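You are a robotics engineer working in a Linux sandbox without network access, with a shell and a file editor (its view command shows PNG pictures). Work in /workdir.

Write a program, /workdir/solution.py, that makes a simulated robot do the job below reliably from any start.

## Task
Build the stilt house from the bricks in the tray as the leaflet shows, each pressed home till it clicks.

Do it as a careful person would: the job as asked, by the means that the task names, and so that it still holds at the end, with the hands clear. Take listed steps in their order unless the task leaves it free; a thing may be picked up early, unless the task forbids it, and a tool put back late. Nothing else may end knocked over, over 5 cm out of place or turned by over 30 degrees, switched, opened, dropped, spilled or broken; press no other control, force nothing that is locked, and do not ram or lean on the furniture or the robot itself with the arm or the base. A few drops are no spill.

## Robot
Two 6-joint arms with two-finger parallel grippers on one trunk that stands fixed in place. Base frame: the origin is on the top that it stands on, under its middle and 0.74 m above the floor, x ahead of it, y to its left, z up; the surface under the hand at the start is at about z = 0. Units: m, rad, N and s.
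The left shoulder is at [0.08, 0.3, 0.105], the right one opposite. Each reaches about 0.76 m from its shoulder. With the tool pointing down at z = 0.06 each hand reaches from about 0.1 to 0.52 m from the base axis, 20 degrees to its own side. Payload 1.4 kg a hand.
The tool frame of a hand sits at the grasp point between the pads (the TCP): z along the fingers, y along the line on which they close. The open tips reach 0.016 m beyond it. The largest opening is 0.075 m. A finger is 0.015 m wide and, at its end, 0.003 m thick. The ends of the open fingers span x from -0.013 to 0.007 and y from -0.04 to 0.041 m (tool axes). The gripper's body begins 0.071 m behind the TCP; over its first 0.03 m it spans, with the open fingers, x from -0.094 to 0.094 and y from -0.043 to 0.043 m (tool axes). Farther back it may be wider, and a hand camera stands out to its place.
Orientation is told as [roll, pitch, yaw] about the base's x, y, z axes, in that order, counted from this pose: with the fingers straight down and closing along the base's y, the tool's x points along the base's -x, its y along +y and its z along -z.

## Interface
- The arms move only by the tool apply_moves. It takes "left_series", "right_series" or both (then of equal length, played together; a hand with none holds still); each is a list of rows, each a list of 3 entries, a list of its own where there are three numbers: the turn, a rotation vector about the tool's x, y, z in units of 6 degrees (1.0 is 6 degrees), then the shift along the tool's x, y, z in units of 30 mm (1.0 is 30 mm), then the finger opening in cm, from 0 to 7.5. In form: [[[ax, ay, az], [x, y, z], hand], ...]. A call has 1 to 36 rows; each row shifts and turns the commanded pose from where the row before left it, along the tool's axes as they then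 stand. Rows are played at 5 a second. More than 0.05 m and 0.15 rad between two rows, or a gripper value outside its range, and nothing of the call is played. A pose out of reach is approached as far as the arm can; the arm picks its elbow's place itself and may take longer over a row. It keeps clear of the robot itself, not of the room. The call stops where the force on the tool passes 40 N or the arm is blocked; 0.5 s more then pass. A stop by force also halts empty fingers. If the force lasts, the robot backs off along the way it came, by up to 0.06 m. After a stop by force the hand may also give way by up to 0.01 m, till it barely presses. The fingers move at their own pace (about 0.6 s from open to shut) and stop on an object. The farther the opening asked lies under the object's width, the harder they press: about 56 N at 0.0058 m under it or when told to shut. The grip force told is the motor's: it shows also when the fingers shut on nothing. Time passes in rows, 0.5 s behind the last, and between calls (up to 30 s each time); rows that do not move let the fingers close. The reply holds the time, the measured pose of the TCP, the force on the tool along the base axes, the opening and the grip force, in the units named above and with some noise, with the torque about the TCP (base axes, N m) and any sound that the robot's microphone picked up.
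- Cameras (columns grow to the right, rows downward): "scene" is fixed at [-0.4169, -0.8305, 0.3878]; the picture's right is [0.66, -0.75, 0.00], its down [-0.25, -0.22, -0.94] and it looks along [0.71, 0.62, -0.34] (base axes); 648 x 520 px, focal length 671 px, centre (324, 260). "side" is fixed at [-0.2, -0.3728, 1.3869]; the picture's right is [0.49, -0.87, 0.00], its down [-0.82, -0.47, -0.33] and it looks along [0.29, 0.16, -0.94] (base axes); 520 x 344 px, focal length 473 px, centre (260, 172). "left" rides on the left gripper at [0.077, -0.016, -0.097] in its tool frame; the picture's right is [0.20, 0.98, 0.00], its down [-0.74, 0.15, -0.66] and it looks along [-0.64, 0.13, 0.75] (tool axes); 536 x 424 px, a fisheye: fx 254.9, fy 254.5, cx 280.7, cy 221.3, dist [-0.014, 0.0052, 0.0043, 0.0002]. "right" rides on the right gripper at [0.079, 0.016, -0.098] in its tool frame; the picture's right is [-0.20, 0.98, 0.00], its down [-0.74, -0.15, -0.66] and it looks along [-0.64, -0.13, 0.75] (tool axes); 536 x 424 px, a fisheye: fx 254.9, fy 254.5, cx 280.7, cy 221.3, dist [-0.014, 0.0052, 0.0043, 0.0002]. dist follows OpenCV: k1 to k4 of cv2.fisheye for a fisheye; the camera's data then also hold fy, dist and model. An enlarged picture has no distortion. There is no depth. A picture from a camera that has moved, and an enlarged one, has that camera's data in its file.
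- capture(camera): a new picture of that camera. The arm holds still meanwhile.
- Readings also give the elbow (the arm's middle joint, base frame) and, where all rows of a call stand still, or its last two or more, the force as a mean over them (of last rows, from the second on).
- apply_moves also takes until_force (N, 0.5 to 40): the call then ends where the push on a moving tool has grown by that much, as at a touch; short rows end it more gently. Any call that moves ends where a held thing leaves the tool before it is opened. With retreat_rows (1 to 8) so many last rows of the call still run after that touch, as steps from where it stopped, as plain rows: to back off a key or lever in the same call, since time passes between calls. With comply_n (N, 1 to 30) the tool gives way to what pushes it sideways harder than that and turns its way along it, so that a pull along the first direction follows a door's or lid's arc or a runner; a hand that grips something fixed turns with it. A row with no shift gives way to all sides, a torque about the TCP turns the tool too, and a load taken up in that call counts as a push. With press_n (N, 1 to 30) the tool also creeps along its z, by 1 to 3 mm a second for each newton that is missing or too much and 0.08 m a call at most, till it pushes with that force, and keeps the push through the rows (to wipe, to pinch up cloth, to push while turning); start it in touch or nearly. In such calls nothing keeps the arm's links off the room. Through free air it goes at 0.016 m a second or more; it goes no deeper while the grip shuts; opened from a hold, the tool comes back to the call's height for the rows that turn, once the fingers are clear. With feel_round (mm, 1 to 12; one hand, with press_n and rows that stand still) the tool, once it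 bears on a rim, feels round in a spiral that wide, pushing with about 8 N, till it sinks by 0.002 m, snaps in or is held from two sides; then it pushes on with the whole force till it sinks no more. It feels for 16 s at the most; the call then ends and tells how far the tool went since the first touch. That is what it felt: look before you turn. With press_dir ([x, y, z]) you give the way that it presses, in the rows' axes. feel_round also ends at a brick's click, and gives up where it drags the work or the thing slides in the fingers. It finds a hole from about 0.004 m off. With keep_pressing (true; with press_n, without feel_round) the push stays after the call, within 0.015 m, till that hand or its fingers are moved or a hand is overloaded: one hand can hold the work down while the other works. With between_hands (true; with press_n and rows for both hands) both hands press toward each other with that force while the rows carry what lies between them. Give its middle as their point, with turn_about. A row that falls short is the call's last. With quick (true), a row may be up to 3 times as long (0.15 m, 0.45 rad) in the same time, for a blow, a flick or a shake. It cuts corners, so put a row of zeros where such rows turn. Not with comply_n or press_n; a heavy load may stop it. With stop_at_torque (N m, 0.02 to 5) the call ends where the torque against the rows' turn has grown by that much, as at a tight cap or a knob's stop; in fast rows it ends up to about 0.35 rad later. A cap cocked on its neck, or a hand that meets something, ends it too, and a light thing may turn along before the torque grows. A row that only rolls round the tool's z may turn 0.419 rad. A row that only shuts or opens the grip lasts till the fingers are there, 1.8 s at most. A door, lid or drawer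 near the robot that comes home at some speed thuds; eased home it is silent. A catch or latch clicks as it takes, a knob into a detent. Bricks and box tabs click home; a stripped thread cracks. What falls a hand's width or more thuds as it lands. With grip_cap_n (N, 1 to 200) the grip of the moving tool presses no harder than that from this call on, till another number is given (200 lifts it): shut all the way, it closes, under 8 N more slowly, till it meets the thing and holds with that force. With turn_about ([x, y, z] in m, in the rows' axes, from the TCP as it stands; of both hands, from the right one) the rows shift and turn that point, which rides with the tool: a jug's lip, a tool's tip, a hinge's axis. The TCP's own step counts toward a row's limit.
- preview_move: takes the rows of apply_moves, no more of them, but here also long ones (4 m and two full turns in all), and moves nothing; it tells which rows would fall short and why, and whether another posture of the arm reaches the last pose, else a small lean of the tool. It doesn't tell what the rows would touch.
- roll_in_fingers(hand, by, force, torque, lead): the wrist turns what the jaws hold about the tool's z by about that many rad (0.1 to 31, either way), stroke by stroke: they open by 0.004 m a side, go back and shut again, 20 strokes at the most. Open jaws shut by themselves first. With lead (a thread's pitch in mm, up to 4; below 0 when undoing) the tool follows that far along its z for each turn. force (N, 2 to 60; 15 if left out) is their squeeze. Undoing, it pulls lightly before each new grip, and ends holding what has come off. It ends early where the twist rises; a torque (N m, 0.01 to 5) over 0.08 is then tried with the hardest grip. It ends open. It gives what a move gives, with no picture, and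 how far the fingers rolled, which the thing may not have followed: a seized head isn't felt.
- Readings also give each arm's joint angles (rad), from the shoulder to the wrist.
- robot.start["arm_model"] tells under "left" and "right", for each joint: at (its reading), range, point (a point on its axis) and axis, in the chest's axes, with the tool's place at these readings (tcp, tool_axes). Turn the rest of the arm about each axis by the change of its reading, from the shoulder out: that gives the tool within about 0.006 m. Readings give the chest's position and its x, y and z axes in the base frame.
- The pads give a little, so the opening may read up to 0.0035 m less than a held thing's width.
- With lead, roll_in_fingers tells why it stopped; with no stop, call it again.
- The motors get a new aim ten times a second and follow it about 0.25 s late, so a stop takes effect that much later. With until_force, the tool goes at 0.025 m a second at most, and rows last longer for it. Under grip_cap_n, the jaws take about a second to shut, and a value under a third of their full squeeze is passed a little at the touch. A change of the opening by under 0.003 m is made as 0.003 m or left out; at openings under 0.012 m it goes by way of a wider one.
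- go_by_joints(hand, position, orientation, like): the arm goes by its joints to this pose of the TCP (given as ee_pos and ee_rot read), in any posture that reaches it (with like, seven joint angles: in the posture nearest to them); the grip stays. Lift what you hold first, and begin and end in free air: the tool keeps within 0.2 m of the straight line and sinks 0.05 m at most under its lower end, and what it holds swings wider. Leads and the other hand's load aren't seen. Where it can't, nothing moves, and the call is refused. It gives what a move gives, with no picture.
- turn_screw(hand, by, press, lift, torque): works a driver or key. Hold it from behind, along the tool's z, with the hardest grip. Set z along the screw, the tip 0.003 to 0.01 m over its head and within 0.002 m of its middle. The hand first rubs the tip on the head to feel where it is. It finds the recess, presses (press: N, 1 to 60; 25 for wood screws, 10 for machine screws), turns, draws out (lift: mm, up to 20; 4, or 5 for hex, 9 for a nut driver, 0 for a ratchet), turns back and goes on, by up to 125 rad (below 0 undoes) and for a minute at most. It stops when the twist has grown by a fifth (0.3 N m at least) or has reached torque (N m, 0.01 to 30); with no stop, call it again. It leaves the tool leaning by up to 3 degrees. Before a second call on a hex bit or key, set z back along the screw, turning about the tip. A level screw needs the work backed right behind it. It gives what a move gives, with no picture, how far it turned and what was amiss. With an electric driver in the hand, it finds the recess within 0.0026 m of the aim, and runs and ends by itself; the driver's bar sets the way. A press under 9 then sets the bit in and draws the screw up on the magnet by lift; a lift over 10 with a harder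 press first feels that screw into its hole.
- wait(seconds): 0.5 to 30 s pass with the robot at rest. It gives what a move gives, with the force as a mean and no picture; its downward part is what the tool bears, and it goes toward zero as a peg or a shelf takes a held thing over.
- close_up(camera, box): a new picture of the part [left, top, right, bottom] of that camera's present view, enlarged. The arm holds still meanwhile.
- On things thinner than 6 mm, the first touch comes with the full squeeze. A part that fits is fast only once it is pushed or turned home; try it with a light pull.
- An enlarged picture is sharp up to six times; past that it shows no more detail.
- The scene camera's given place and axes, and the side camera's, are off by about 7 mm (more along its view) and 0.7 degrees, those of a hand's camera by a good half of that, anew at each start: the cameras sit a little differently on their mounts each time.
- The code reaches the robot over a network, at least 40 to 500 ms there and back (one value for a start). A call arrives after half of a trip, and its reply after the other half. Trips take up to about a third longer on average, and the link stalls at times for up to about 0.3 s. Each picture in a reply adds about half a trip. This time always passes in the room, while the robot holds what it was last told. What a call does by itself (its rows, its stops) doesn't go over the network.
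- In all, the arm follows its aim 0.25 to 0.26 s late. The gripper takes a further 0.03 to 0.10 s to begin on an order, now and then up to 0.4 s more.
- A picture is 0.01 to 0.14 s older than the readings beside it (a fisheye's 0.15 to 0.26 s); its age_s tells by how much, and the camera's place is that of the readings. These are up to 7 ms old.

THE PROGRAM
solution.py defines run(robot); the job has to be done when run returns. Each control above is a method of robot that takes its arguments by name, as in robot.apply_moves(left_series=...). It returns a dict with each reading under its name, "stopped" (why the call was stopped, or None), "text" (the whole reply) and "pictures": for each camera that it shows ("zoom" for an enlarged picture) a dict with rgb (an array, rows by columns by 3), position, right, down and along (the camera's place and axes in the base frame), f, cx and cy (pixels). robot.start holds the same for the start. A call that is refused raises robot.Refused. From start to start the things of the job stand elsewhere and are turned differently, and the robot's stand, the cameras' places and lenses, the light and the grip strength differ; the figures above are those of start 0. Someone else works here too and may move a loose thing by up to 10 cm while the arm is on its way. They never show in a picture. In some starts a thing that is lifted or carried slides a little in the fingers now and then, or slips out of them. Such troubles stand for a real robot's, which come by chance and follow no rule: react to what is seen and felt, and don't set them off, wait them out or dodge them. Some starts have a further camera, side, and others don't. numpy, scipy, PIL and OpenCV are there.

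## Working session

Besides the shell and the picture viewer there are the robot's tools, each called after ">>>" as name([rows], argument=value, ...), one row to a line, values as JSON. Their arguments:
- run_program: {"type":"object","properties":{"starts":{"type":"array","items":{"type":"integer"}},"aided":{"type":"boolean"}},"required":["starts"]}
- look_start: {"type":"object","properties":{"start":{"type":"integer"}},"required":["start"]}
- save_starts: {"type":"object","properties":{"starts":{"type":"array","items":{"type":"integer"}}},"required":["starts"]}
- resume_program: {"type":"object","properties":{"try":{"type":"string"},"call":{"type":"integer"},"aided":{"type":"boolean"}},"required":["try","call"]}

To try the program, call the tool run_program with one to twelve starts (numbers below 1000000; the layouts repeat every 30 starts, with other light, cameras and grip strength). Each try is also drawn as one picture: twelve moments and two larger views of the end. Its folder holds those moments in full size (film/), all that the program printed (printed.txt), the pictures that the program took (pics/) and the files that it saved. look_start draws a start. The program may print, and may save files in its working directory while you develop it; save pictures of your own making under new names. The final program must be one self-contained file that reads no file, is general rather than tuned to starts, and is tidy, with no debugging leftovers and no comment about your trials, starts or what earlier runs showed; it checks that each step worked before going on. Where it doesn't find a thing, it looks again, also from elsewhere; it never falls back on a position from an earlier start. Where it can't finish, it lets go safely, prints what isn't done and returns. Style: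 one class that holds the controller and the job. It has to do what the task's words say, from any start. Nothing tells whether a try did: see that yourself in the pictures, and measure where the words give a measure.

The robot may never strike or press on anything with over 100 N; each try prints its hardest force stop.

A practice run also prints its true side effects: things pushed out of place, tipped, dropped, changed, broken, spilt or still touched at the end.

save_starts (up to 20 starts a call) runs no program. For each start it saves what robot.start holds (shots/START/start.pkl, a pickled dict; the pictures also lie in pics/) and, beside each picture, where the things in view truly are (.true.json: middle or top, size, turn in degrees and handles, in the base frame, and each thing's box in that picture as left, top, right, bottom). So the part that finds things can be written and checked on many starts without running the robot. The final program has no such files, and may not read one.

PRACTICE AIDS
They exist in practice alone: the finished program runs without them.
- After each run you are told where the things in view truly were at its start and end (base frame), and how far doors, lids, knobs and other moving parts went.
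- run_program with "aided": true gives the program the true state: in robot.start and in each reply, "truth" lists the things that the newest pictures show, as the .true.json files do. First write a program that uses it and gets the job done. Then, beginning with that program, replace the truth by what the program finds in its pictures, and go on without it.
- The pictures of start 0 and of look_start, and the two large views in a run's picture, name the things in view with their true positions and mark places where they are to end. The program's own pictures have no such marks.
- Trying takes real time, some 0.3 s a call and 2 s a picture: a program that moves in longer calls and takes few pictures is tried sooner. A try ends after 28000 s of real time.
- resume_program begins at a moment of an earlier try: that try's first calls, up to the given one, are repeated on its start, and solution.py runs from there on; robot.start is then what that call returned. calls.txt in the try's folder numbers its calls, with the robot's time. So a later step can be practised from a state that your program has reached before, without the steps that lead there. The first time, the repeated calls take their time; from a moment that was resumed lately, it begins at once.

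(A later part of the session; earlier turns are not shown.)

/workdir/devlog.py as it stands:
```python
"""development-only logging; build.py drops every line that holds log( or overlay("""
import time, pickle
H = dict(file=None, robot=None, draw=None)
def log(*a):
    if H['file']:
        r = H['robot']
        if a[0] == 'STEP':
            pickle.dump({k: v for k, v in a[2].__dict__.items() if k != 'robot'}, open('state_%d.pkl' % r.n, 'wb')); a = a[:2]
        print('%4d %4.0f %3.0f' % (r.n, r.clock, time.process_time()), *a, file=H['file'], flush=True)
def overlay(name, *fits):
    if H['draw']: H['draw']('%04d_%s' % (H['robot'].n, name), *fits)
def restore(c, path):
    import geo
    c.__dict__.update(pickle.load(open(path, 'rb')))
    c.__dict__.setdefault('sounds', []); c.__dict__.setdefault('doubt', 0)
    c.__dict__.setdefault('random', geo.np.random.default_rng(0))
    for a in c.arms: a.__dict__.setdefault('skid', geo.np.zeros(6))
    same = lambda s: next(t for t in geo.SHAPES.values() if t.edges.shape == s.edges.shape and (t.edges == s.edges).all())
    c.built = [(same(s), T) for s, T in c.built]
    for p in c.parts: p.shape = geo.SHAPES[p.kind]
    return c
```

```bash
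cd /workdir && sed -n 180,228p job.py && cat body.py arm.py
```

```text
                    self.base = levelled(fit.T)
                    return
        raise RuntimeError("the house can't be found")

    def look_round(self, arms, stops):
        for arm in arms:
            for _ in self.tour(arm, stops):
                self.scan(arm)
        log('parts', [(p.kind, *(p.T[:2, 3] * 1e3).round().astype(int).tolist(), round(float(p.score), 2), round(float(p.T[2, 2]))) for p in self.parts])

    def get_ready(self):
        pictures = []
        for arm in self.arms[::-1]:
            self.use(arm)
            for stop in SURVEY:
                self.travel(arm, self.polar(arm, *stop))
                if self.find_mount(arm) > 0.5:
                    break
            pictures += [(arm, self.snapshot(arm).picture) for _ in self.tour(arm, SURVEY)]
        seen = [guess[:3, 3] for picture in pictures for _, guess in green_patches(self.view_of(*picture))[:1]]
        for point in sorted(seen, key=lambda p: sum(min(norm(p - other), 0.05) for other in seen)):
            if len(self.right.sightings) < 3:
                self.learn_arm(self.right, point)
        if self.base is None:
            raise RuntimeError("the base plate can't be found")
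        self.tray = find_tray([self.view_of(*picture) for picture in pictures], self.base[:3, 3])
        for _ in range(3):
            point = self.base[:3, 3]
            self.use(self.left)
            self.learn_arm(self.left, point)
            self.find_house(self.right)
            if norm(self.base[:3, 3] - point) < 0.008:
                break
        self.tray = find_tray([self.view_of(*picture) for picture in pictures], self.base[:3, 3])
        log('tray', self.tray[:2, 3] * 1e3, np.degrees(heading(self.tray)))
        self.look_round(self.arms[::-1], SURVEY)
        self.choose_front()

    # ------------------------------------------------------------ taking and setting down

    def locate(self, arm, part, reach):
        """Find a loose part exactly from close by."""
        rest = pose(part.T[:3, :3], (0, 0, part.T[2, 3] - lowest(part.shape, part.T)))
        guess = part.T @ inverse(rest)
        view = self.look(arm, apply(part.T, part.shape.centre), norm(part.shape.half) + reach + 0.018)
        fit = self.fit(view, [(part.shape, rest)], guess, (0.002, 0.002, 0.1, 0.02, 0.02, 0.002), reach,
                       np.radians((-5, 0, 5)), self.house() + self.loose(part)) if view else NS(score=0)
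        if fit.score < 0.25:
            log('   lost %.2f' % fit.score)
from arm import *
from devlog import log, overlay


def line(side, a, b):
    """Joint angles along the straight way of the tool from one posture to another."""
    A, B = forward(side, a), forward(side, b)
    step = gap(A, B)
    way = [backward(side, A @ nudge(step * t)) for t in np.linspace(0, 1, 3 + int(norm(step[3:]) / 0.006))]
    return sweep(a, b) if any(q is None for q in way) else np.array(way)


def sweep(a, b):
    return np.linspace(a, b, 3 + int(np.abs(b - a).max() / 0.03))


def timed(side, way, pace):
    """A way's postures row by row, with a soft start and end."""
    poses = [forward(side, q) for q in way]
    steps = np.array([gap(a, b) for a, b in zip(poses, poses[1:])])
    run = np.r_[0, np.cumsum(np.maximum(norm(steps[:, :3]) / 0.125, norm(steps[:, 3:]) / 0.04) / pace + 1e-9)]
    for count in range(1, 999):
        i = np.arange(count) + 0.5
        done = np.cumsum(np.minimum(1, np.minimum(i / 1.5, i[::-1] / 2.5)))
        if done[-1] >= run[-1]:
            return np.array([np.interp(done * run[-1] / done[-1], run, angles) for angles in way.T]).T


def model_edges(pieces):
    return np.vstack([moved_edges(place, shape.edges) for shape, place in pieces])


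def on_plane(T, eye, z):
    """A pose moved along the line of sight to a height."""
    return shift(*(T[:3, 3] - eye) * (z - T[2, 3]) / (T[2, 3] - eye[2])) @ T


def placed(pieces, T):
    return [(shape, T @ place) for shape, place in pieces]


class Controller:
    def __init__(self, robot):
        self.robot, self.sounds, self.random = robot, [], np.random.default_rng(0)
        self.arms = self.right, self.left = [self.make_arm(*a) for a in (("right", 1), ("left", -1))]

    def make_arm(self, name, side):
        start = self.robot.start
        tool, lens = read_tool(start, name), start["pictures"][name]
        mount, q = inverse(tool) @ read_camera(lens), backward(side, tool)
        return NS(name=name, side=side, q=q, command=None, lean=np.zeros(6), opening=0.075, width=0.075, held=None,
                  lag=1e-3 * np.array([(-5, -22, -12, -11, -11, -11), (6, 15, 14, 9, 13, 12)]), skid=np.zeros(6), lens=lens,
                  points=hand_points(side), told_mount=mount, mount=mount, errors=ERROR_GUESS, stand=stand(side, ERROR_GUESS), sightings=[])

    # ------------------------------------------------------------ moving

    def call(self, control, **arguments):
        reply = getattr(self.robot, control)(**arguments)
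        for arm in self.arms:
            if arm.name + "_ee_pos" in reply:
                q = backward(arm.side, read_tool(reply, arm.name))
                arm.q = np.delete(reply[arm.name + "_joint angles"], 2) if joint_room(q) < 0 else q
                arm.width = reply[arm.name + "_width"]
        self.reply = reply
        self.sounds += [sound for sound in ("click", "pop") if sound in reply.get("heard", "")]
        return reply

    def resync(self, arm):
        """Put the commanded pose, which a stop leaves unknown, where the hand is."""
        tool = forward(arm.side, arm.q)
        R = tool[:3, :3] @ DOWN
        angles = [np.arctan2(R[2, 1], R[2, 2]), -np.arcsin(R[2, 0]), heading(R)]
        arm.command, arm.lean = arm.q, np.zeros(6)
        self.call("go_by_joints", hand=arm.name, position=tool[:3, 3].tolist(), orientation=[float(a) for a in angles])

    def play(self, arm, commands, **options):
        """Command these postures, one a row."""
        rows, last = [], forward(arm.side, arm.command)
        for q in commands:
            goal = forward(arm.side, q)
            whole = gap(last, goal)
            count = int(max(norm(whole[:3]) / 0.148, norm(whole[3:]) / 0.049)) + 1
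            poses = [last @ nudge(whole * i / count) for i in range(count + 1)]
            for step in map(gap, poses, poses[1:]):
                rows.append([(step[:3] / np.radians(6)).tolist(), (step[3:] / 0.03).tolist(), float(100 * arm.opening)])
            last = goal
        for i in range(0, len(rows), 36):
            reply = self.call("apply_moves", **{arm.name + "_series": rows[i:i + 36]}, **options)
            if reply["stopped"] or any("out of reach" in key for key in reply):
                arm.command = None
                if not options:
                    raise RuntimeError(f"the {arm.name} arm was stopped")
                return
        arm.command = None if "press_n" in options else commands[-1]

    def follow(self, arm, ways, pace=1.0, hold=0, **options):
        """Go along ways of postures, leading each joint by what its friction holds it back."""
        if arm.command is None:
            self.resync(arm)
        commands, last = [], ways[0][0]
        for way in ways:
            for q in timed(arm.side, way, pace):
                arm.lean = np.where(np.abs(q - last) > 3e-4, np.where(q > last, arm.lag[1], arm.lag[0]), arm.lean)
                commands.append(np.clip(q + arm.lean, JOINT_RANGE[0] + 0.01, JOINT_RANGE[1] - 0.01))
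                last = q
        self.play(arm, commands + commands[-1:] * hold, **options)

    def grip(self, arm, opening, **options):
        if arm.command is None:
            self.resync(arm)
        arm.opening = float(np.clip(opening, 0, 0.075))
        self.play(arm, [arm.command] * 2, **options)

    def tool(self, arm):
        return true_tool(arm.side, arm.q, arm.errors)

    # ------------------------------------------------------------ seeing

    def look(self, arm, centre, radius):
        """An enlarged picture of a ball in the room, or None if that is out of view."""
        aim = apply(inverse(self.tool(arm) @ arm.mount), centre)
        middle, half = project(arm.lens, aim), max(45, 1.05 * arm.lens["f"] * np.arctan(radius / norm(aim)))
        size = arm.lens["rgb"].shape[1::-1]
        if (middle < 10).any() or (middle + 10 > size).any():
            return None
        box = np.clip([middle - half, middle + half], 0, size).ravel()
        picture = self.robot.close_up(camera=arm.name, box=box.tolist())["pictures"]["zoom"]
        return self.view_of(arm, picture)

    def view_of(self, arm, picture):
        q = backward(arm.side, read_camera(picture) @ inverse(arm.told_mount))
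        tool = true_tool(arm.side, q, arm.errors)
        return NS(picture=picture, q=q, tool=tool, camera=tool @ arm.mount @ nudge(arm.errors[10:16]),
                  hand=[(solid, tool) for solid in finger_solids(arm.width)])

    def fit(self, view, pieces, guess, spread, reach, turns=(0,), others=(), centre=None, radius=None, depths=(0,)):
        """Find a model of (shape, pose) pieces within reach of a guessed pose, turned by one of turns."""
        edges = model_edges(pieces)
        if centre is None:
            middle = (edges[:, :3].min(0) + edges[:, :3].max(0)) / 2
            centre, radius = apply(guess, middle), norm(edges[:, :3] - middle).max() + 0.003
        ray = view.camera[:3, 3] - centre
        sharp = view.picture["f"] / norm(ray)

        def seen(patch, T):
            return seen_edges(patch, edges, T, view.hand + list(others) + placed(pieces, T))

        patch = make_patch(view, centre, radius + reach, min(2000, 180 / (radius + reach), 1.5 * sharp))
        found = []
        for turn in turns:
            T = guess @ pose(rz(turn))
            e = seen(patch, T)
            found += [(*slide(patch, e, shift(*ray * depth) @ T, reach), e) for depth in depths if len(e) > 20]
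        if reach > 0.02:
            again = [on_plane(T, view.camera[:3, 3], guess[2, 3]) for _, T, _ in sorted(found, key=lambda a: -a[0])[:8]]
            found = [(*slide(patch, e, T, reach), e) for T in again for e in [seen(patch, T)] if len(e) > 20]
        fits = []
        for _, T, e in sorted(found, key=lambda a: -a[0])[:3]:
            prior = guess @ pose(rz(heading(inverse(guess) @ T))) if len(turns) > 3 else guess
            fits.append((refine([(patch, e)], T, prior, spread), prior))
        if not fits:
            return NS(T=guess, score=0, count=0)
        best, prior = max(fits, key=lambda f: f[0].score)
        patch = make_patch(view, apply(best.T @ inverse(guess), centre), radius, min(3500, 300 / radius, 1.5 * sharp))
        e = seen(patch, best.T)
        if len(e) < 20:
            return NS(T=guess, score=0, count=0)
        best = refine([(patch, e)], best.T, prior, spread)
        best.patch, best.edges = patch, e
        return best

    def find_mount(self, arm):
        """Find where the camera truly sits from how it sees the fingers."""
        sights = []
        for opening in (0.04, 0.075):
            self.grip(arm, opening)
            self.play(arm, [arm.command])
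            view = self.look(arm, apply(self.tool(arm), (0, 0, -0.005)), 0.06)
            patch = make_patch(NS(picture=view.picture, camera=arm.told_mount), (0, 0, 0), 0.06, 3000)
            sights.append((patch, seen_edges(patch, finger_edges(arm.width), EYE, [])))
        ray = arm.told_mount[:3, 3] / norm(arm.told_mount[:3, 3])
        starts = sorted((slide(*sight, shift(*ray * depth), 0.014) for sight in sights
                         for depth in np.linspace(-0.012, 0.012, 13)), key=lambda a: -a[0])
        fit = max((refine(sights, T, EYE, [0.007] * 3 + [0.005] * 3) for _, T in starts[:5]), key=lambda f: f.score)
        arm.mount = inverse(fit.T) @ arm.told_mount
        log('mount %.2f' % fit.score, gap(arm.told_mount, arm.mount) * 1e3)
        return fit.score

    def calibrate(self, arm, base, loose):
        """Fit the arm's errors, and the base plate's pose, to all sightings of that plate."""
        def plate(x):
            return base @ pose(rz(x[22]), (x[23], x[24], 0))

        def misses(x):
            mount, out = arm.mount @ nudge(x[10:16]), []
            for q, X in arm.sightings:
                miss = gap(plate(x), true_tool(arm.side, q, x) @ mount @ X)
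                miss = miss / np.repeat((0.012, 0.003), 3) / norm(X[:3, 3])
                out.append(miss / (1 + (miss / 3) ** 2) ** 0.35)
            return np.r_[np.ravel(out), (x[:22] - ERROR_GUESS) / ERROR_SPREAD, x[22:] / (5 * loose, loose, loose)]

        x = least_squares(misses, np.r_[arm.errors, 0, 0, 0], x_scale=0.01, ftol=1e-4).x
        arm.errors, arm.stand = x[:22], stand(arm.side, x)
        return plate(x)
from geo import *

# ---------------------------------------------------------------- arms

JOINT_RANGE = np.array([(-2.583, -1.536, 0.035, -1.536, 0.035, -2.059), (3.019, 2.059, 3.054, 1.536, 3.107, 2.059)])
SHOULDER, UPPER_ARM, FOREARM = np.array([0.02, 0, 0.105]), 0.264, np.array([-0.06, 0, 0.245])
WRIST, HAND = 0.074, np.array([0.044, 0, 0.1663])
# How far a joint's command has to lead its link for each N m of load.
GIVE = 1 / np.array([80, 80, 80, 10, 10, 10]) + (0.001, 0.001, 0.001, 0.003, 0.003, 0)
# Guesses and spreads of an arm's errors: six joint offsets, the give of four joints under the
# arm's weight, the camera's turn and shift on its mount, and the turn and shift of the arm's foot.
ERROR_GUESS = np.r_[np.zeros(6), 0.001, 0.002, 0.022, 0.02, np.zeros(6), 0, -0.012, np.zeros(4)]
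ERROR_SPREAD = np.r_[0.02, 0.02, 0.02, 0.05, 0.04, 0.07, 0.001, 0.002, 0.005, 0.01, [0.005] * 3, [0.0005] * 3,
                     0.01, 0.01, 0.001, 0.01, 0.01, 0.003]


def foot(side):
    return np.array([0.06, -0.3 * side, 0])


def links(side, q):
    """Where the shoulder, the elbow and the wrist's two joints are, and the tool's pose."""
    turn, pitch = rz(side * q[0]), np.cumsum(q[1:4])
    chain = [SHOULDER, ry(pitch[0])[:, 2] * UPPER_ARM, ry(pitch[1]) @ FOREARM, ry(pitch[2])[:, 2] * WRIST]
    joints = np.cumsum(chain, 0) @ turn.T + foot(side)
    R = turn @ ry(pitch[2] - np.pi) @ rx(side * (np.pi / 2 - q[4])) @ rz(-side * q[5]) @ DOWN
    return joints, pose(R, joints[3] + R @ HAND)


def forward(side, q):
    return links(side, q)[1]


def backward(side, T):
    """The joint angles for a tool pose, whatever their range, or None if it is too far."""
    wrist = T[:3, 3] - T[:3, :3] @ HAND - foot(side)
    turn = np.arctan2(wrist[1], wrist[0])
    M = rz(-turn) @ T[:3, :3] @ DOWN
    pitch, lean, roll = np.arctan2(M[0, 2], M[2, 2]), np.arcsin(-M[1, 2]), np.arctan2(M[1, 0], M[1, 1])
    out, up = np.hypot(*wrist[:2]) - SHOULDER[0] + WRIST * np.sin(pitch), wrist[2] - SHOULDER[2] + WRIST * np.cos(pitch)
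    fore = np.hypot(FOREARM[0], FOREARM[2])
    bend = (out ** 2 + up ** 2 - UPPER_ARM ** 2 - fore ** 2) / (2 * UPPER_ARM * fore)
    if abs(bend) > 1:
        return None
    shoulder = np.arctan2(out, up) - np.arctan2(fore * np.sqrt(1 - bend ** 2), UPPER_ARM + fore * bend)
    elbow = np.arccos(bend) - np.arctan2(FOREARM[0], FOREARM[2])
    return np.array([side * turn, shoulder, elbow, pitch + np.pi - shoulder - elbow, np.pi / 2 - side * lean, -side * roll])


def joint_room(q):
    """How far the joints are from their ends and the elbow from being straight."""
    return -1.0 if q is None else min((q - JOINT_RANGE[0]).min(), (JOINT_RANGE[1] - q).min(), q[2] - 0.45)


def own_room(side, q):
    """How far the gripper and its camera are from where the robot stops them short of itself."""
    joints, tool = links(side, q)
    balls = apply(tool, [(-0.037, 0, -0.045), (0.084, 0.018 * side, -0.108)])
    rooms = []
    for start, run, radius in ((foot(side), (0, 0, 0.05), 0.077), (joints[0], joints[1] - joints[0], 0.04), ((-0.017, 0, 0), (0, 0, 0.1), 0.054)):
        along = np.clip((balls - start) @ run / np.dot(run, run), 0, 1)
        rooms.append(norm(balls - start - np.outer(along, run)) - radius - (0.07, 0.016))
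    return np.min(rooms)


def leverage(side, q, point):
    """The torques with which the joints push down by a newton through a point of the tool frame."""
    heights = [apply(forward(side, q + step), point)[2] for step in np.vstack([0 * q, 1e-4 * np.eye(6)])]
    return (heights[0] - np.array(heights[1:])) / 1e-4


def true_joints(side, q, errors):
    """The links' angles for the angles that the motors read."""
    joints, tool = links(side, q)
    points = np.vstack([joints, apply(tool, (-0.04, 0, -0.11))]) @ rz(side * q[0])
    weights = np.array([0, 9.8, 4.9, 3.9, 7.8])
    torques = [weights[i:] @ (points[i:, 0] - points[i, 0]) for i in range(3)]
    torques.append(side * weights[3:] @ (points[3:, 1] - points[3, 1]))
    return q + errors[:6] + np.r_[0, torques * errors[6:10], 0]


def stand(side, errors):
    return shift(*foot(side)) @ nudge(errors[16:22]) @ shift(*-foot(side))


def true_tool(side, q, errors):
    return stand(side, errors) @ forward(side, true_joints(side, q, errors))


def joints_for(arm, T):
    """What the motors have to read for the tool to be truly at T, or None."""
    wanted = backward(arm.side, inverse(arm.stand) @ T)
    if wanted is None:
        return None
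    q = wanted - arm.errors[:6]
    for _ in range(2):
        q = q + wanted - true_joints(arm.side, q, arm.errors)
    return q


def read_tool(reply, name):
    roll, pitch, yaw = reply[name + "_ee_rot"]
    return pose(rz(yaw) @ ry(pitch) @ rx(roll) @ DOWN, reply[name + "_ee_pos"])


def read_camera(picture):
    u, _, vt = np.linalg.svd(np.array([picture["right"], picture["down"], picture["along"]]).T)
    return pose(u @ vt, picture["position"])
```

```bash
cd /workdir && cat plan.py see.py
```

```text
from see import *

TABLE = box((-1, 2), (-2, 2), (-0.1, 0))
# Loose parts may stand anywhere below this; hands travel above it.
CLUTTER = box((-1, 2), (-2, 2), (-0.1, 0.046))
FORCES, HARDEST = (6, 12, 18, 24, 29, 33), 33.5


def hand_pose(point, low, turn, lean):
    """The tool's pose with its pads over a point and its tips at a height, leaning toward its camera."""
    R = rz(turn) @ ry(-lean) @ DOWN
    tip = np.r_[point[:2] + 0.005 * R[:2, 2], low + 0.0065 * abs(np.sin(lean))]
    return pose(R, tip - TIP * R[:, 2])


def stud_grip(shape, along, turn, lean, cost):
    """A grip across a plate's rows of studs, which needs no room beside the plate."""
    T = hand_pose(np.array([along, 0]), PLATE + 0.0016, turn, np.radians(lean))
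    return NS(T=T, width=2 * (shape.studs[-1, 1] + STUD_RADIUS), cost=cost + abs(lean) / 30, on_studs=True)


def building_grips(kind):
    """The ways to hold a part while it is pressed home: the tool's pose in its frame, the width and a cost."""
    shape, grips = SHAPES[kind], []

    def add(across, x, low, cost, leans=(0, 14)):
        for turn in (0, np.pi):
            for lean in leans:
                T = hand_pose(np.array([x, 0]), low, turn + np.pi / 2 * (across == "x"), np.radians(lean))
                grips.append(NS(T=T, width=2 * shape.half[int(across == "y")], cost=cost + abs(lean) / 30, on_studs=False))

    if kind in ("brown", "blue"):
        for across in "xy":
            add(across, 0, 0.0095, 0, (0, 14, 27))
    elif kind == "grey":
        add("y", -0.004, 0.0085, 0)
        add("y", 0.001, 0.0085, 0, (27,))
    elif kind == "red":
        add("y", 0.003, 0.003, 0)
    elif shape.window:
        add("y", 0, shape.height - 0.01, 0)
        add("x", 0, shape.height - 0.012, 0.8)
    else:
        add("y", 0, 0.0015, 0)
        grips += [stud_grip(shape, 0, turn, 0, 1.5) for turn in (0, np.pi)]
    return grips


def carrying_grips(part):
    """The ways to take up a part as it lies, in the same form."""
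    shape, grips = part.shape, []
    centre, corners = apply(part.T, shape.centre), apply(part.T, shape.corners)
    floor, top = corners[:, 2].min(), corners[:, 2].max() - STUD_HEIGHT * upright(part.T)
    low = floor + max(0.0015, (top - floor - 0.011) * (0.3 if shape.slope else 1))
    for axis in (0, 1):
        if abs(part.T[2, axis]) > 0.2 or shape.half[axis] > 0.033:
            continue
        turn = np.arctan2(part.T[1, axis], part.T[0, axis]) - np.pi / 2
        way = rz(turn)[:, 0]
        room = max(0, np.ptp(corners @ way) / 2 - 0.01)
        for along in {a for a in (0, 0.005, -0.005, 0.018, -0.018, room, -room) if abs(a) <= room}:
            for lean in (0, 15, -15, 30, -25, 44) if upright(part.T) else (38, 44, 50, -32, -38, -44):
                for flip in (0, np.pi):
                    T = hand_pose(centre + along * way, 0.0015 + floor if shape.slope and axis == 0 else low, turn + flip, np.radians(lean))
                    cost = 25 * abs(along) + abs(lean) / 40 + 0.3 * (shape.half[axis] > 0.03) + 0.5 * (shape.slope and axis == 0)
                    grips.append(NS(T=inverse(part.T) @ T, width=2 * shape.half[axis], cost=cost, on_studs=False))
    if upright(part.T) and shape.height == PLATE:
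        for along in (0, PITCH, -PITCH):
            grips += [stud_grip(shape, along, turn, lean, 2 + 25 * abs(along)) for turn in (0, np.pi) for lean in (0, 14, -14)]
    return sorted(grips, key=lambda grip: grip.cost)


def better_rests(part, grip):
    """The poses over the origin in which a part in this grip can be let go, to end upright or nearer to it."""
    if upright(part.T):
        return [EYE]
    axis, poses = grip.T[:3, 1], []
    for rest in (T for rest in part.shape.rests for T in alike(part.shape, rest)):
        if rest[2, 2] > part.T[2, 2] + 0.5 and abs(rest[2, :3] @ axis) < 0.1:
            for short in (0, 0.2, -0.2):
                T = rest @ pose(rotation(short * axis))
                T = shift(*-apply(T, part.shape.centre)[:2], -lowest(part.shape, T)) @ T
                if -(T @ grip.T)[2, 2] > 0.55 and apply(T @ grip.T, [(-0.094, 0, -0.046), (0.1, 0, -0.085)])[:, 2].min() > 0.004:
                    poses.append(T)
                    break
    return poses


def cheapest(plans):
    return min(filter(None, plans), key=lambda plan: plan.cost, default=None)


def bearing(arm, point):
    """The direction of a point from an arm's foot."""
    return np.arctan2(*(point - foot(arm.side))[1::-1])


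class Planner(Seer):
    # ------------------------------------------------------------ planning

    def fixtures(self):
        return ROBOT + [(shape, self.tray) for shape in RIMS + [LEAFLET] if self.tray is not None]

    def things(self, but=None):
        """All that a hand has to keep clear of, except the table and the tray's floor."""
        return self.fixtures() + self.house() + self.loose(but)

    def posture(self, arm, T, room=0.05):
        """The posture for a tool pose if the arm has room to spare there."""
        if joint_room(backward(arm.side, T)) > room - 0.2:
            q = joints_for(arm, T)
            if joint_room(q) > room:
                return q

    def above(self, arm, T, rise):
        """The posture with the tool raised over T; it leans outward where the wrist can't keep it as it is."""
        T, tilt = shift(z=rise) @ T, rotation(-0.015 * rz(bearing(arm, T[:3, 3]))[:, 1])
        for _ in range(50):
            q = self.posture(arm, T, 0.03)
            if q is not None:
                return q
            T = pose(tilt @ T[:3, :3], T[:3, 3])
        raise RuntimeError("a place is out of reach")

    def hand_at(self, arm, T, opening):
        """Balls that stand for the hand."""
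        return moved_balls(T, arm.points[:, :4] + np.outer(arm.points[:, 4], (0, opening / 2, 0, 0)))

    def room(self, arm, q, solids, enough=0.015):
        """How far the hand and what it holds are from solids at a posture."""
        tool, held = true_tool(arm.side, q, arm.errors), arm.held
        balls = self.hand_at(arm, tool, held.width if held else max(arm.width, arm.opening))
        if held:
            balls = np.vstack([balls, moved_balls(tool @ held.T, outline_points(held.shape))])
        return clearance(balls, solids, enough)

    def reach(self, arm, T, width, solids, gaps, floor=0):
        """How the empty hand can be at T round a thing of this width: the opening and a cost, or None."""
        q = self.posture(arm, T)
        if q is None or self.posture(arm, shift(z=0.008) @ T, 0.03) is None:
            return None
        if clearance(self.hand_at(arm, T, width), solids + [(TABLE, shift(z=floor))], 0.004) < 0.0007:
            return None
        gaps = np.minimum(gaps, (0.075 - width) / 2)
        rooms = [min(g, clearance(self.hand_at(arm, T, width + 2 * g), solids, 0.006)) for g in gaps]
        best = int(np.argmax(rooms))
        if rooms[best] < 0.0009:
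            return None
        cost = 0.003 / rooms[best] + 0.08 / joint_room(q) + 0.2 * abs(q[5]) + 100 * max(0, 0.015 - own_room(arm.side, q))
        return NS(q=q, opening=width + 2 * gaps[best], cost=cost + self.doubt * self.random.random())

    def ways_in(self, arm, kind, place, built, base, others):
        """The good grips with which an arm can set a part into its place, each with the part's pose there."""
        ways, house = [], placed(built, base)
        for grip in building_grips(kind):
            for T in alike(SHAPES[kind], place):
                tool = base @ T @ grip.T
                how = self.reach(arm, tool, grip.width, self.fixtures() + house + others,
                                 (0.0017,) if grip.on_studs else (0.005, 0.0035, 0.002))
                if how:
                    eye = inverse(tool @ arm.mount)
                    points = apply(eye @ base @ T, SHAPES[kind].corners)
                    blind = np.any([hidden(shape, eye @ P, points) for shape, P in house], 0).mean()
                    pushing = how.q + HARDEST * leverage(arm.side, how.q, (0, 0, TIP)) * GIVE
                    tight = 150 * max(0, 0.015 - own_room(arm.side, pushing)) + 40 * max(0, 0.03 - joint_room(pushing))
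                    cost = grip.cost + how.cost + 4 * blind + 10 * (blind > 0.5) + tight
                    ways.append(NS(arm=arm, grip=grip, place=T, opening=how.opening, cost=cost))
        ways.sort(key=lambda way: way.cost)
        return [way for way in ways if way.cost < ways[0].cost + 1.5]

    def choose_front(self):
        """Turn the plan on the square base so that every step is within easy reach."""
        def cost(base):
            built, total = self.built[:1], 0
            for kind, place in HOUSE:
                ways = self.ways_in(self.right, kind, place, built, base, [])
                total, built = total + (ways[0].cost if ways else 30), built + [(SHAPES[kind], place)]
            return total

        self.base = min(alike(SHAPES["green"], self.base), key=cost)

    def way_to_take(self, arm, part, grip, T=None):
        T, gaps = part.T if T is None else T, (0.004, 0.003) if grip.on_studs else (0.007, 0.005, 0.0035, 0.0025)
        return self.reach(arm, T @ grip.T, grip.width, self.things(part), gaps, lowest(part.shape, T))

    def plan_direct(self, parts, ways):
        """The best part to take and set in at once: the part, the way in and the opening for taking it."""
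        plans = []
        for part in parts:
            for way in ways if upright(part.T) else ():
                how = self.way_to_take(way.arm, part, way.grip)
                if how:
                    plans.append(NS(part=part, arm=way.arm, grip=way.grip, way=way, opening=how.opening, cost=way.cost + how.cost))
        return cheapest(plans)

    def free_spots(self, part, shunned):
        """Points in and before the tray where a part has room, the roomiest and nearest first."""
        solids, spots = self.things(part), []
        for point in apply(self.tray, [(x, y, 0) for x in np.arange(-0.25, 0.12, 0.02) for y in np.arange(-0.35, 0.36, 0.02)]):
            point[2] = self.floor(point)
            room = clearance(np.array([np.r_[point[:2], point[2] + 0.002, 0]]), solids, 0.09)
            room = min(room, clearance(np.array([np.r_[point[:2], TRAY + 0.002, 0.025]]), self.house() + shunned, 0.09))
            if room > part.shape.half.min() + 0.008 and point[0] > 0.11:
                spots.append((norm(point - part.T[:3, 3]) * 2 - 20 * min(room - norm(part.shape.half), 0.02) + 0.3 * (point[2] == 0), point))
        return [point for _, point in sorted(spots, key=lambda spot: spot[0])]

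    def ways_to_carry(self, part):
        """The best few ways for each arm to take a part up, each with a pose in which it can be let go."""
        takes = []
        for arm in self.arms:
            found = (NS(arm=arm, grip=grip, rest=rest, opening=how.opening, cost=grip.cost + how.cost + 0.5 * (arm is self.left) - 3 * rest[2, 2])
                     for grip in carrying_grips(part) for rest in better_rests(part, grip)
                     for how in [self.way_to_take(arm, part, grip)] if how)
            takes += islice(found, 8)
        return sorted(takes, key=lambda take: take.cost)

    def plan_move(self, part, takes, ways=(), shunned=()):
        """How to set a part down elsewhere, if need be so that one of these ways in can take it from there."""
        outline, solids, plans = outline_points(part.shape), self.things(part), []
        for point in self.free_spots(part, list(shunned)) if takes else ():
            for turn in np.arange(0, 2 * np.pi, np.pi / 6):
                spot = pose(rz(turn), point)
                handy = [take for take in takes if joint_room(backward(take.arm.side, spot @ take.rest @ take.grip.T)) > 0.05]
                if not handy or ways and not any(joint_room(backward(way.arm.side, spot @ way.grip.T)) > 0.1 for way in ways):
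                    continue
                if clearance(moved_balls(spot @ handy[0].rest, outline), solids) < 0.009:
                    continue
                after = [way.cost + how.cost for way in ways[:4] for how in [self.way_to_take(way.arm, part, way.grip, spot)] if how]
                for take in handy if after or not ways else ():
                    there = self.way_to_take(take.arm, part, take.grip, spot @ take.rest)
                    if there:
                        plans.append(NS(part=part, arm=take.arm, grip=take.grip, way=None, opening=take.opening, spot=spot @ take.rest,
                                        release=there.opening, cost=take.cost + there.cost + min(after, default=0)))
                        break
            if len(plans) > 15:
                break
        return cheapest(plans)

    def ways_for(self, kind, place):
        return (self.ways_in(self.right, kind, place, self.built, self.base, self.loose())
                or self.ways_in(self.left, kind, place, self.built, self.base, self.loose()))

    def plan_step(self, kind, place):
        """What to do next for a step: set a part in, or else set it down where and as it can be taken better."""
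        ways, parts = self.ways_for(kind, place), [part for part in self.parts if part.kind == kind]
        return ways and (self.plan_direct(parts, ways)
                         or cheapest(self.plan_move(part, self.ways_to_carry(part), ways) for part in parts if upright(part.T))
                         or cheapest(self.plan_move(part, self.ways_to_carry(part)) for part in parts if not upright(part.T)))

    def plan_clearing(self, kind, place):
        """How to move a part that stands in the way of a step."""
        points = [part.T[:3, 3] for part in self.parts if part.kind == kind]
        if points and not self.ways_for(kind, place):
            points = [(self.base @ place)[:3, 3]]
        pairs = [(norm((part.T[:3, 3] - point)[:2]) - norm(part.shape.half), part, point) for part in self.parts for point in points]
        for away, part, point in sorted(pairs, key=lambda pair: pair[0]):
            if away < 0.09 and norm(part.T[:3, 3] - point) > 0:
                plan = self.plan_move(part, self.ways_to_carry(part), shunned=[(drum(*point[:2], 0.08, (0, 0.1)), EYE)])
                if plan:
                    return plan
from body import *

KINDS = list(SHAPES)
# The house as the leaflet shows it, step by step: kind, the middle's column and row on the base
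# (columns from the left, rows from the back), the height in plates and the quarter turns.
STEPS = [("brown", 1.5, 0.5, 0, 0), ("brown", 5.5, 0.5, 0, 0), ("brown", 1.5, 4.5, 0, 0), ("brown", 5.5, 4.5, 0, 0),
         ("beige", 2, 2.5, 3, 1), ("beige", 5, 2.5, 3, 1),
         ("white", 3.5, 0, 4, 0), ("white", 3.5, 3, 4, 0),
         ("yellow", 1, 1.5, 4, 1), ("yellow", 6, 1.5, 4, 1),
         ("red", 2, 1.5, 10, 2), ("red", 5, 1.5, 10, 0),
         ("black", 3.5, 1.5, 13, 1), ("grey", 3.5, 6.5, 0, 3), ("blue", 6.5, 6.5, 0, 0)]
HOUSE = [(kind, pose(rz(turns * np.pi / 2), ((column - 3.5) * PITCH, (3.5 - row) * PITCH, (1 + level) * PLATE)))
         for kind, column, row, level, turns in STEPS]
LYING = (0.004, 0.004, 0.1, 0.03, 0.03, 0.002)


class Seer(Controller):
    def __init__(self, robot):
        super().__init__(robot)
        self.base = self.tray = None
        self.built = [(SHAPES["green"], EYE)]
        self.parts, self.doubt = [], 0

    def snapshot(self, arm):
        return self.view_of(arm, self.robot.capture(camera=arm.name)["pictures"][arm.name])

    def floor(self, point):
        """The height of the tray or the table at a point."""
        return TRAY if (np.abs(apply(inverse(self.tray), point)[:2]) < TRAY_HALF).all() else 0.0

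    def house(self):
        return [] if self.base is None else placed(self.built, self.base)

    def loose(self, but=None):
        return [(part.shape, part.T) for part in self.parts if part is not but]

    def missing(self, kind):
        wanted = [k for k, _ in HOUSE[len(self.built) - 1:]].count(kind)
        return wanted - [part.kind for part in self.parts].count(kind)

    def scan(self, arm, farthest=0.42):
        """Look round from here: forget the loose parts that have gone and find those that are not known."""
        view = self.snapshot(arm)
        free = usable(view, self.house() + ROBOT + [(LEAFLET, self.tray)])
        names = colour_names(view, free)

        def share(part):
            """How much of a part is in view, and how much of that has its colour."""
            away = norm(part.T[:3, 3] - view.camera[:3, 3])
            nearer = [(shape, T) for shape, T in self.loose(part) if norm(T[:3, 3] - view.camera[:3, 3]) < away]
            area = cover(view, [(part.shape, part.T)]) > 0
            seen = names[area & (free > cover(view, nearer))] == KINDS.index(part.kind)
            return len(seen) / (area.sum() + 1) * (away < farthest), seen.sum() / (len(seen) + 1)

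        def stays(part):
            seen, same = share(part)
            return seen < 0.6 or same > 0.2 or self.fit(view, [(part.shape, EYE)], part.T, LYING, 0.014).score > 0.3

        self.parts = list(filter(stays, self.parts))
        for kind in ("red", "blue", "yellow", "brown", "black", "grey", "beige", "white"):
            shape, mask = SHAPES[kind], (names == KINDS.index(kind)) & (free > 0)
            for _ in range(8):
                known = cv2.dilate(cover(view, self.loose()), np.ones((7, 7), np.uint8))
                outlines = blobs(mask & (known == 0), 120)
                if not outlines:
                    break
                blob = cv2.fillPoly(0 * free, outlines[:1], 1) > 0
                centre = on_level(view, np.argwhere(blob).mean(0)[::-1], TRAY + 0.6 * shape.height)[0]
                size = blob.sum() / (cover(view, [(shape, shift(*centre[:2]))]).sum() + 1)
                spread = norm(on_level(view, outlines[0], centre[2]) - centre).max() - norm(shape.half)
                part = None
                if 0.3 < size < 4 and spread < 0.07 and norm(centre - view.camera[:3, 3]) < farthest:
                    part = self.identify(arm, view, kind, centre, 0.012 + np.clip(max(spread, 0.03 - 0.04 * size), 0, 0.03))
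                part and log('      blob',kind,(centre*1e3).round(),'size %.2f spread %.3f'%(size,spread),part and ('%.2f'%part.score,part.T[2,2].round(1),np.round(share(part),2)))
                if part and part.score > 0.25 and share(part)[0] > 0.6 and share(part)[1] > 0.4:
                    self.parts = [p for p in self.parts if norm(p.T[:3, 3] - part.T[:3, 3]) > 0.014] + [part]
                else:
                    mask &= ~blob

    def identify(self, arm, view, kind, centre, reach):
        """The likeliest pose of a part of this kind near a point."""
        shape, fits = SHAPES[kind], []
        view = self.look(arm, centre, norm(shape.half) + reach + 0.015) or view
        for rest in shape.rests:
            turns = np.arange(0, 2 * np.pi / (1 if fits else shape.turns), np.radians(9))
            fits.append((self.fit(view, [(shape, rest)], shift(*centre[:2], self.floor(centre)), LYING, reach, turns,
                                  self.house() + self.loose()), rest))
            if fits[0][0].score > 0.4 or self.missing(kind) <= 0:
                break
        fit, rest = max(fits, key=lambda f: (f[0].score - 0.18) * f[0].count)
        return NS(kind=kind, shape=shape, T=fit.T @ rest, score=fit.score)
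```

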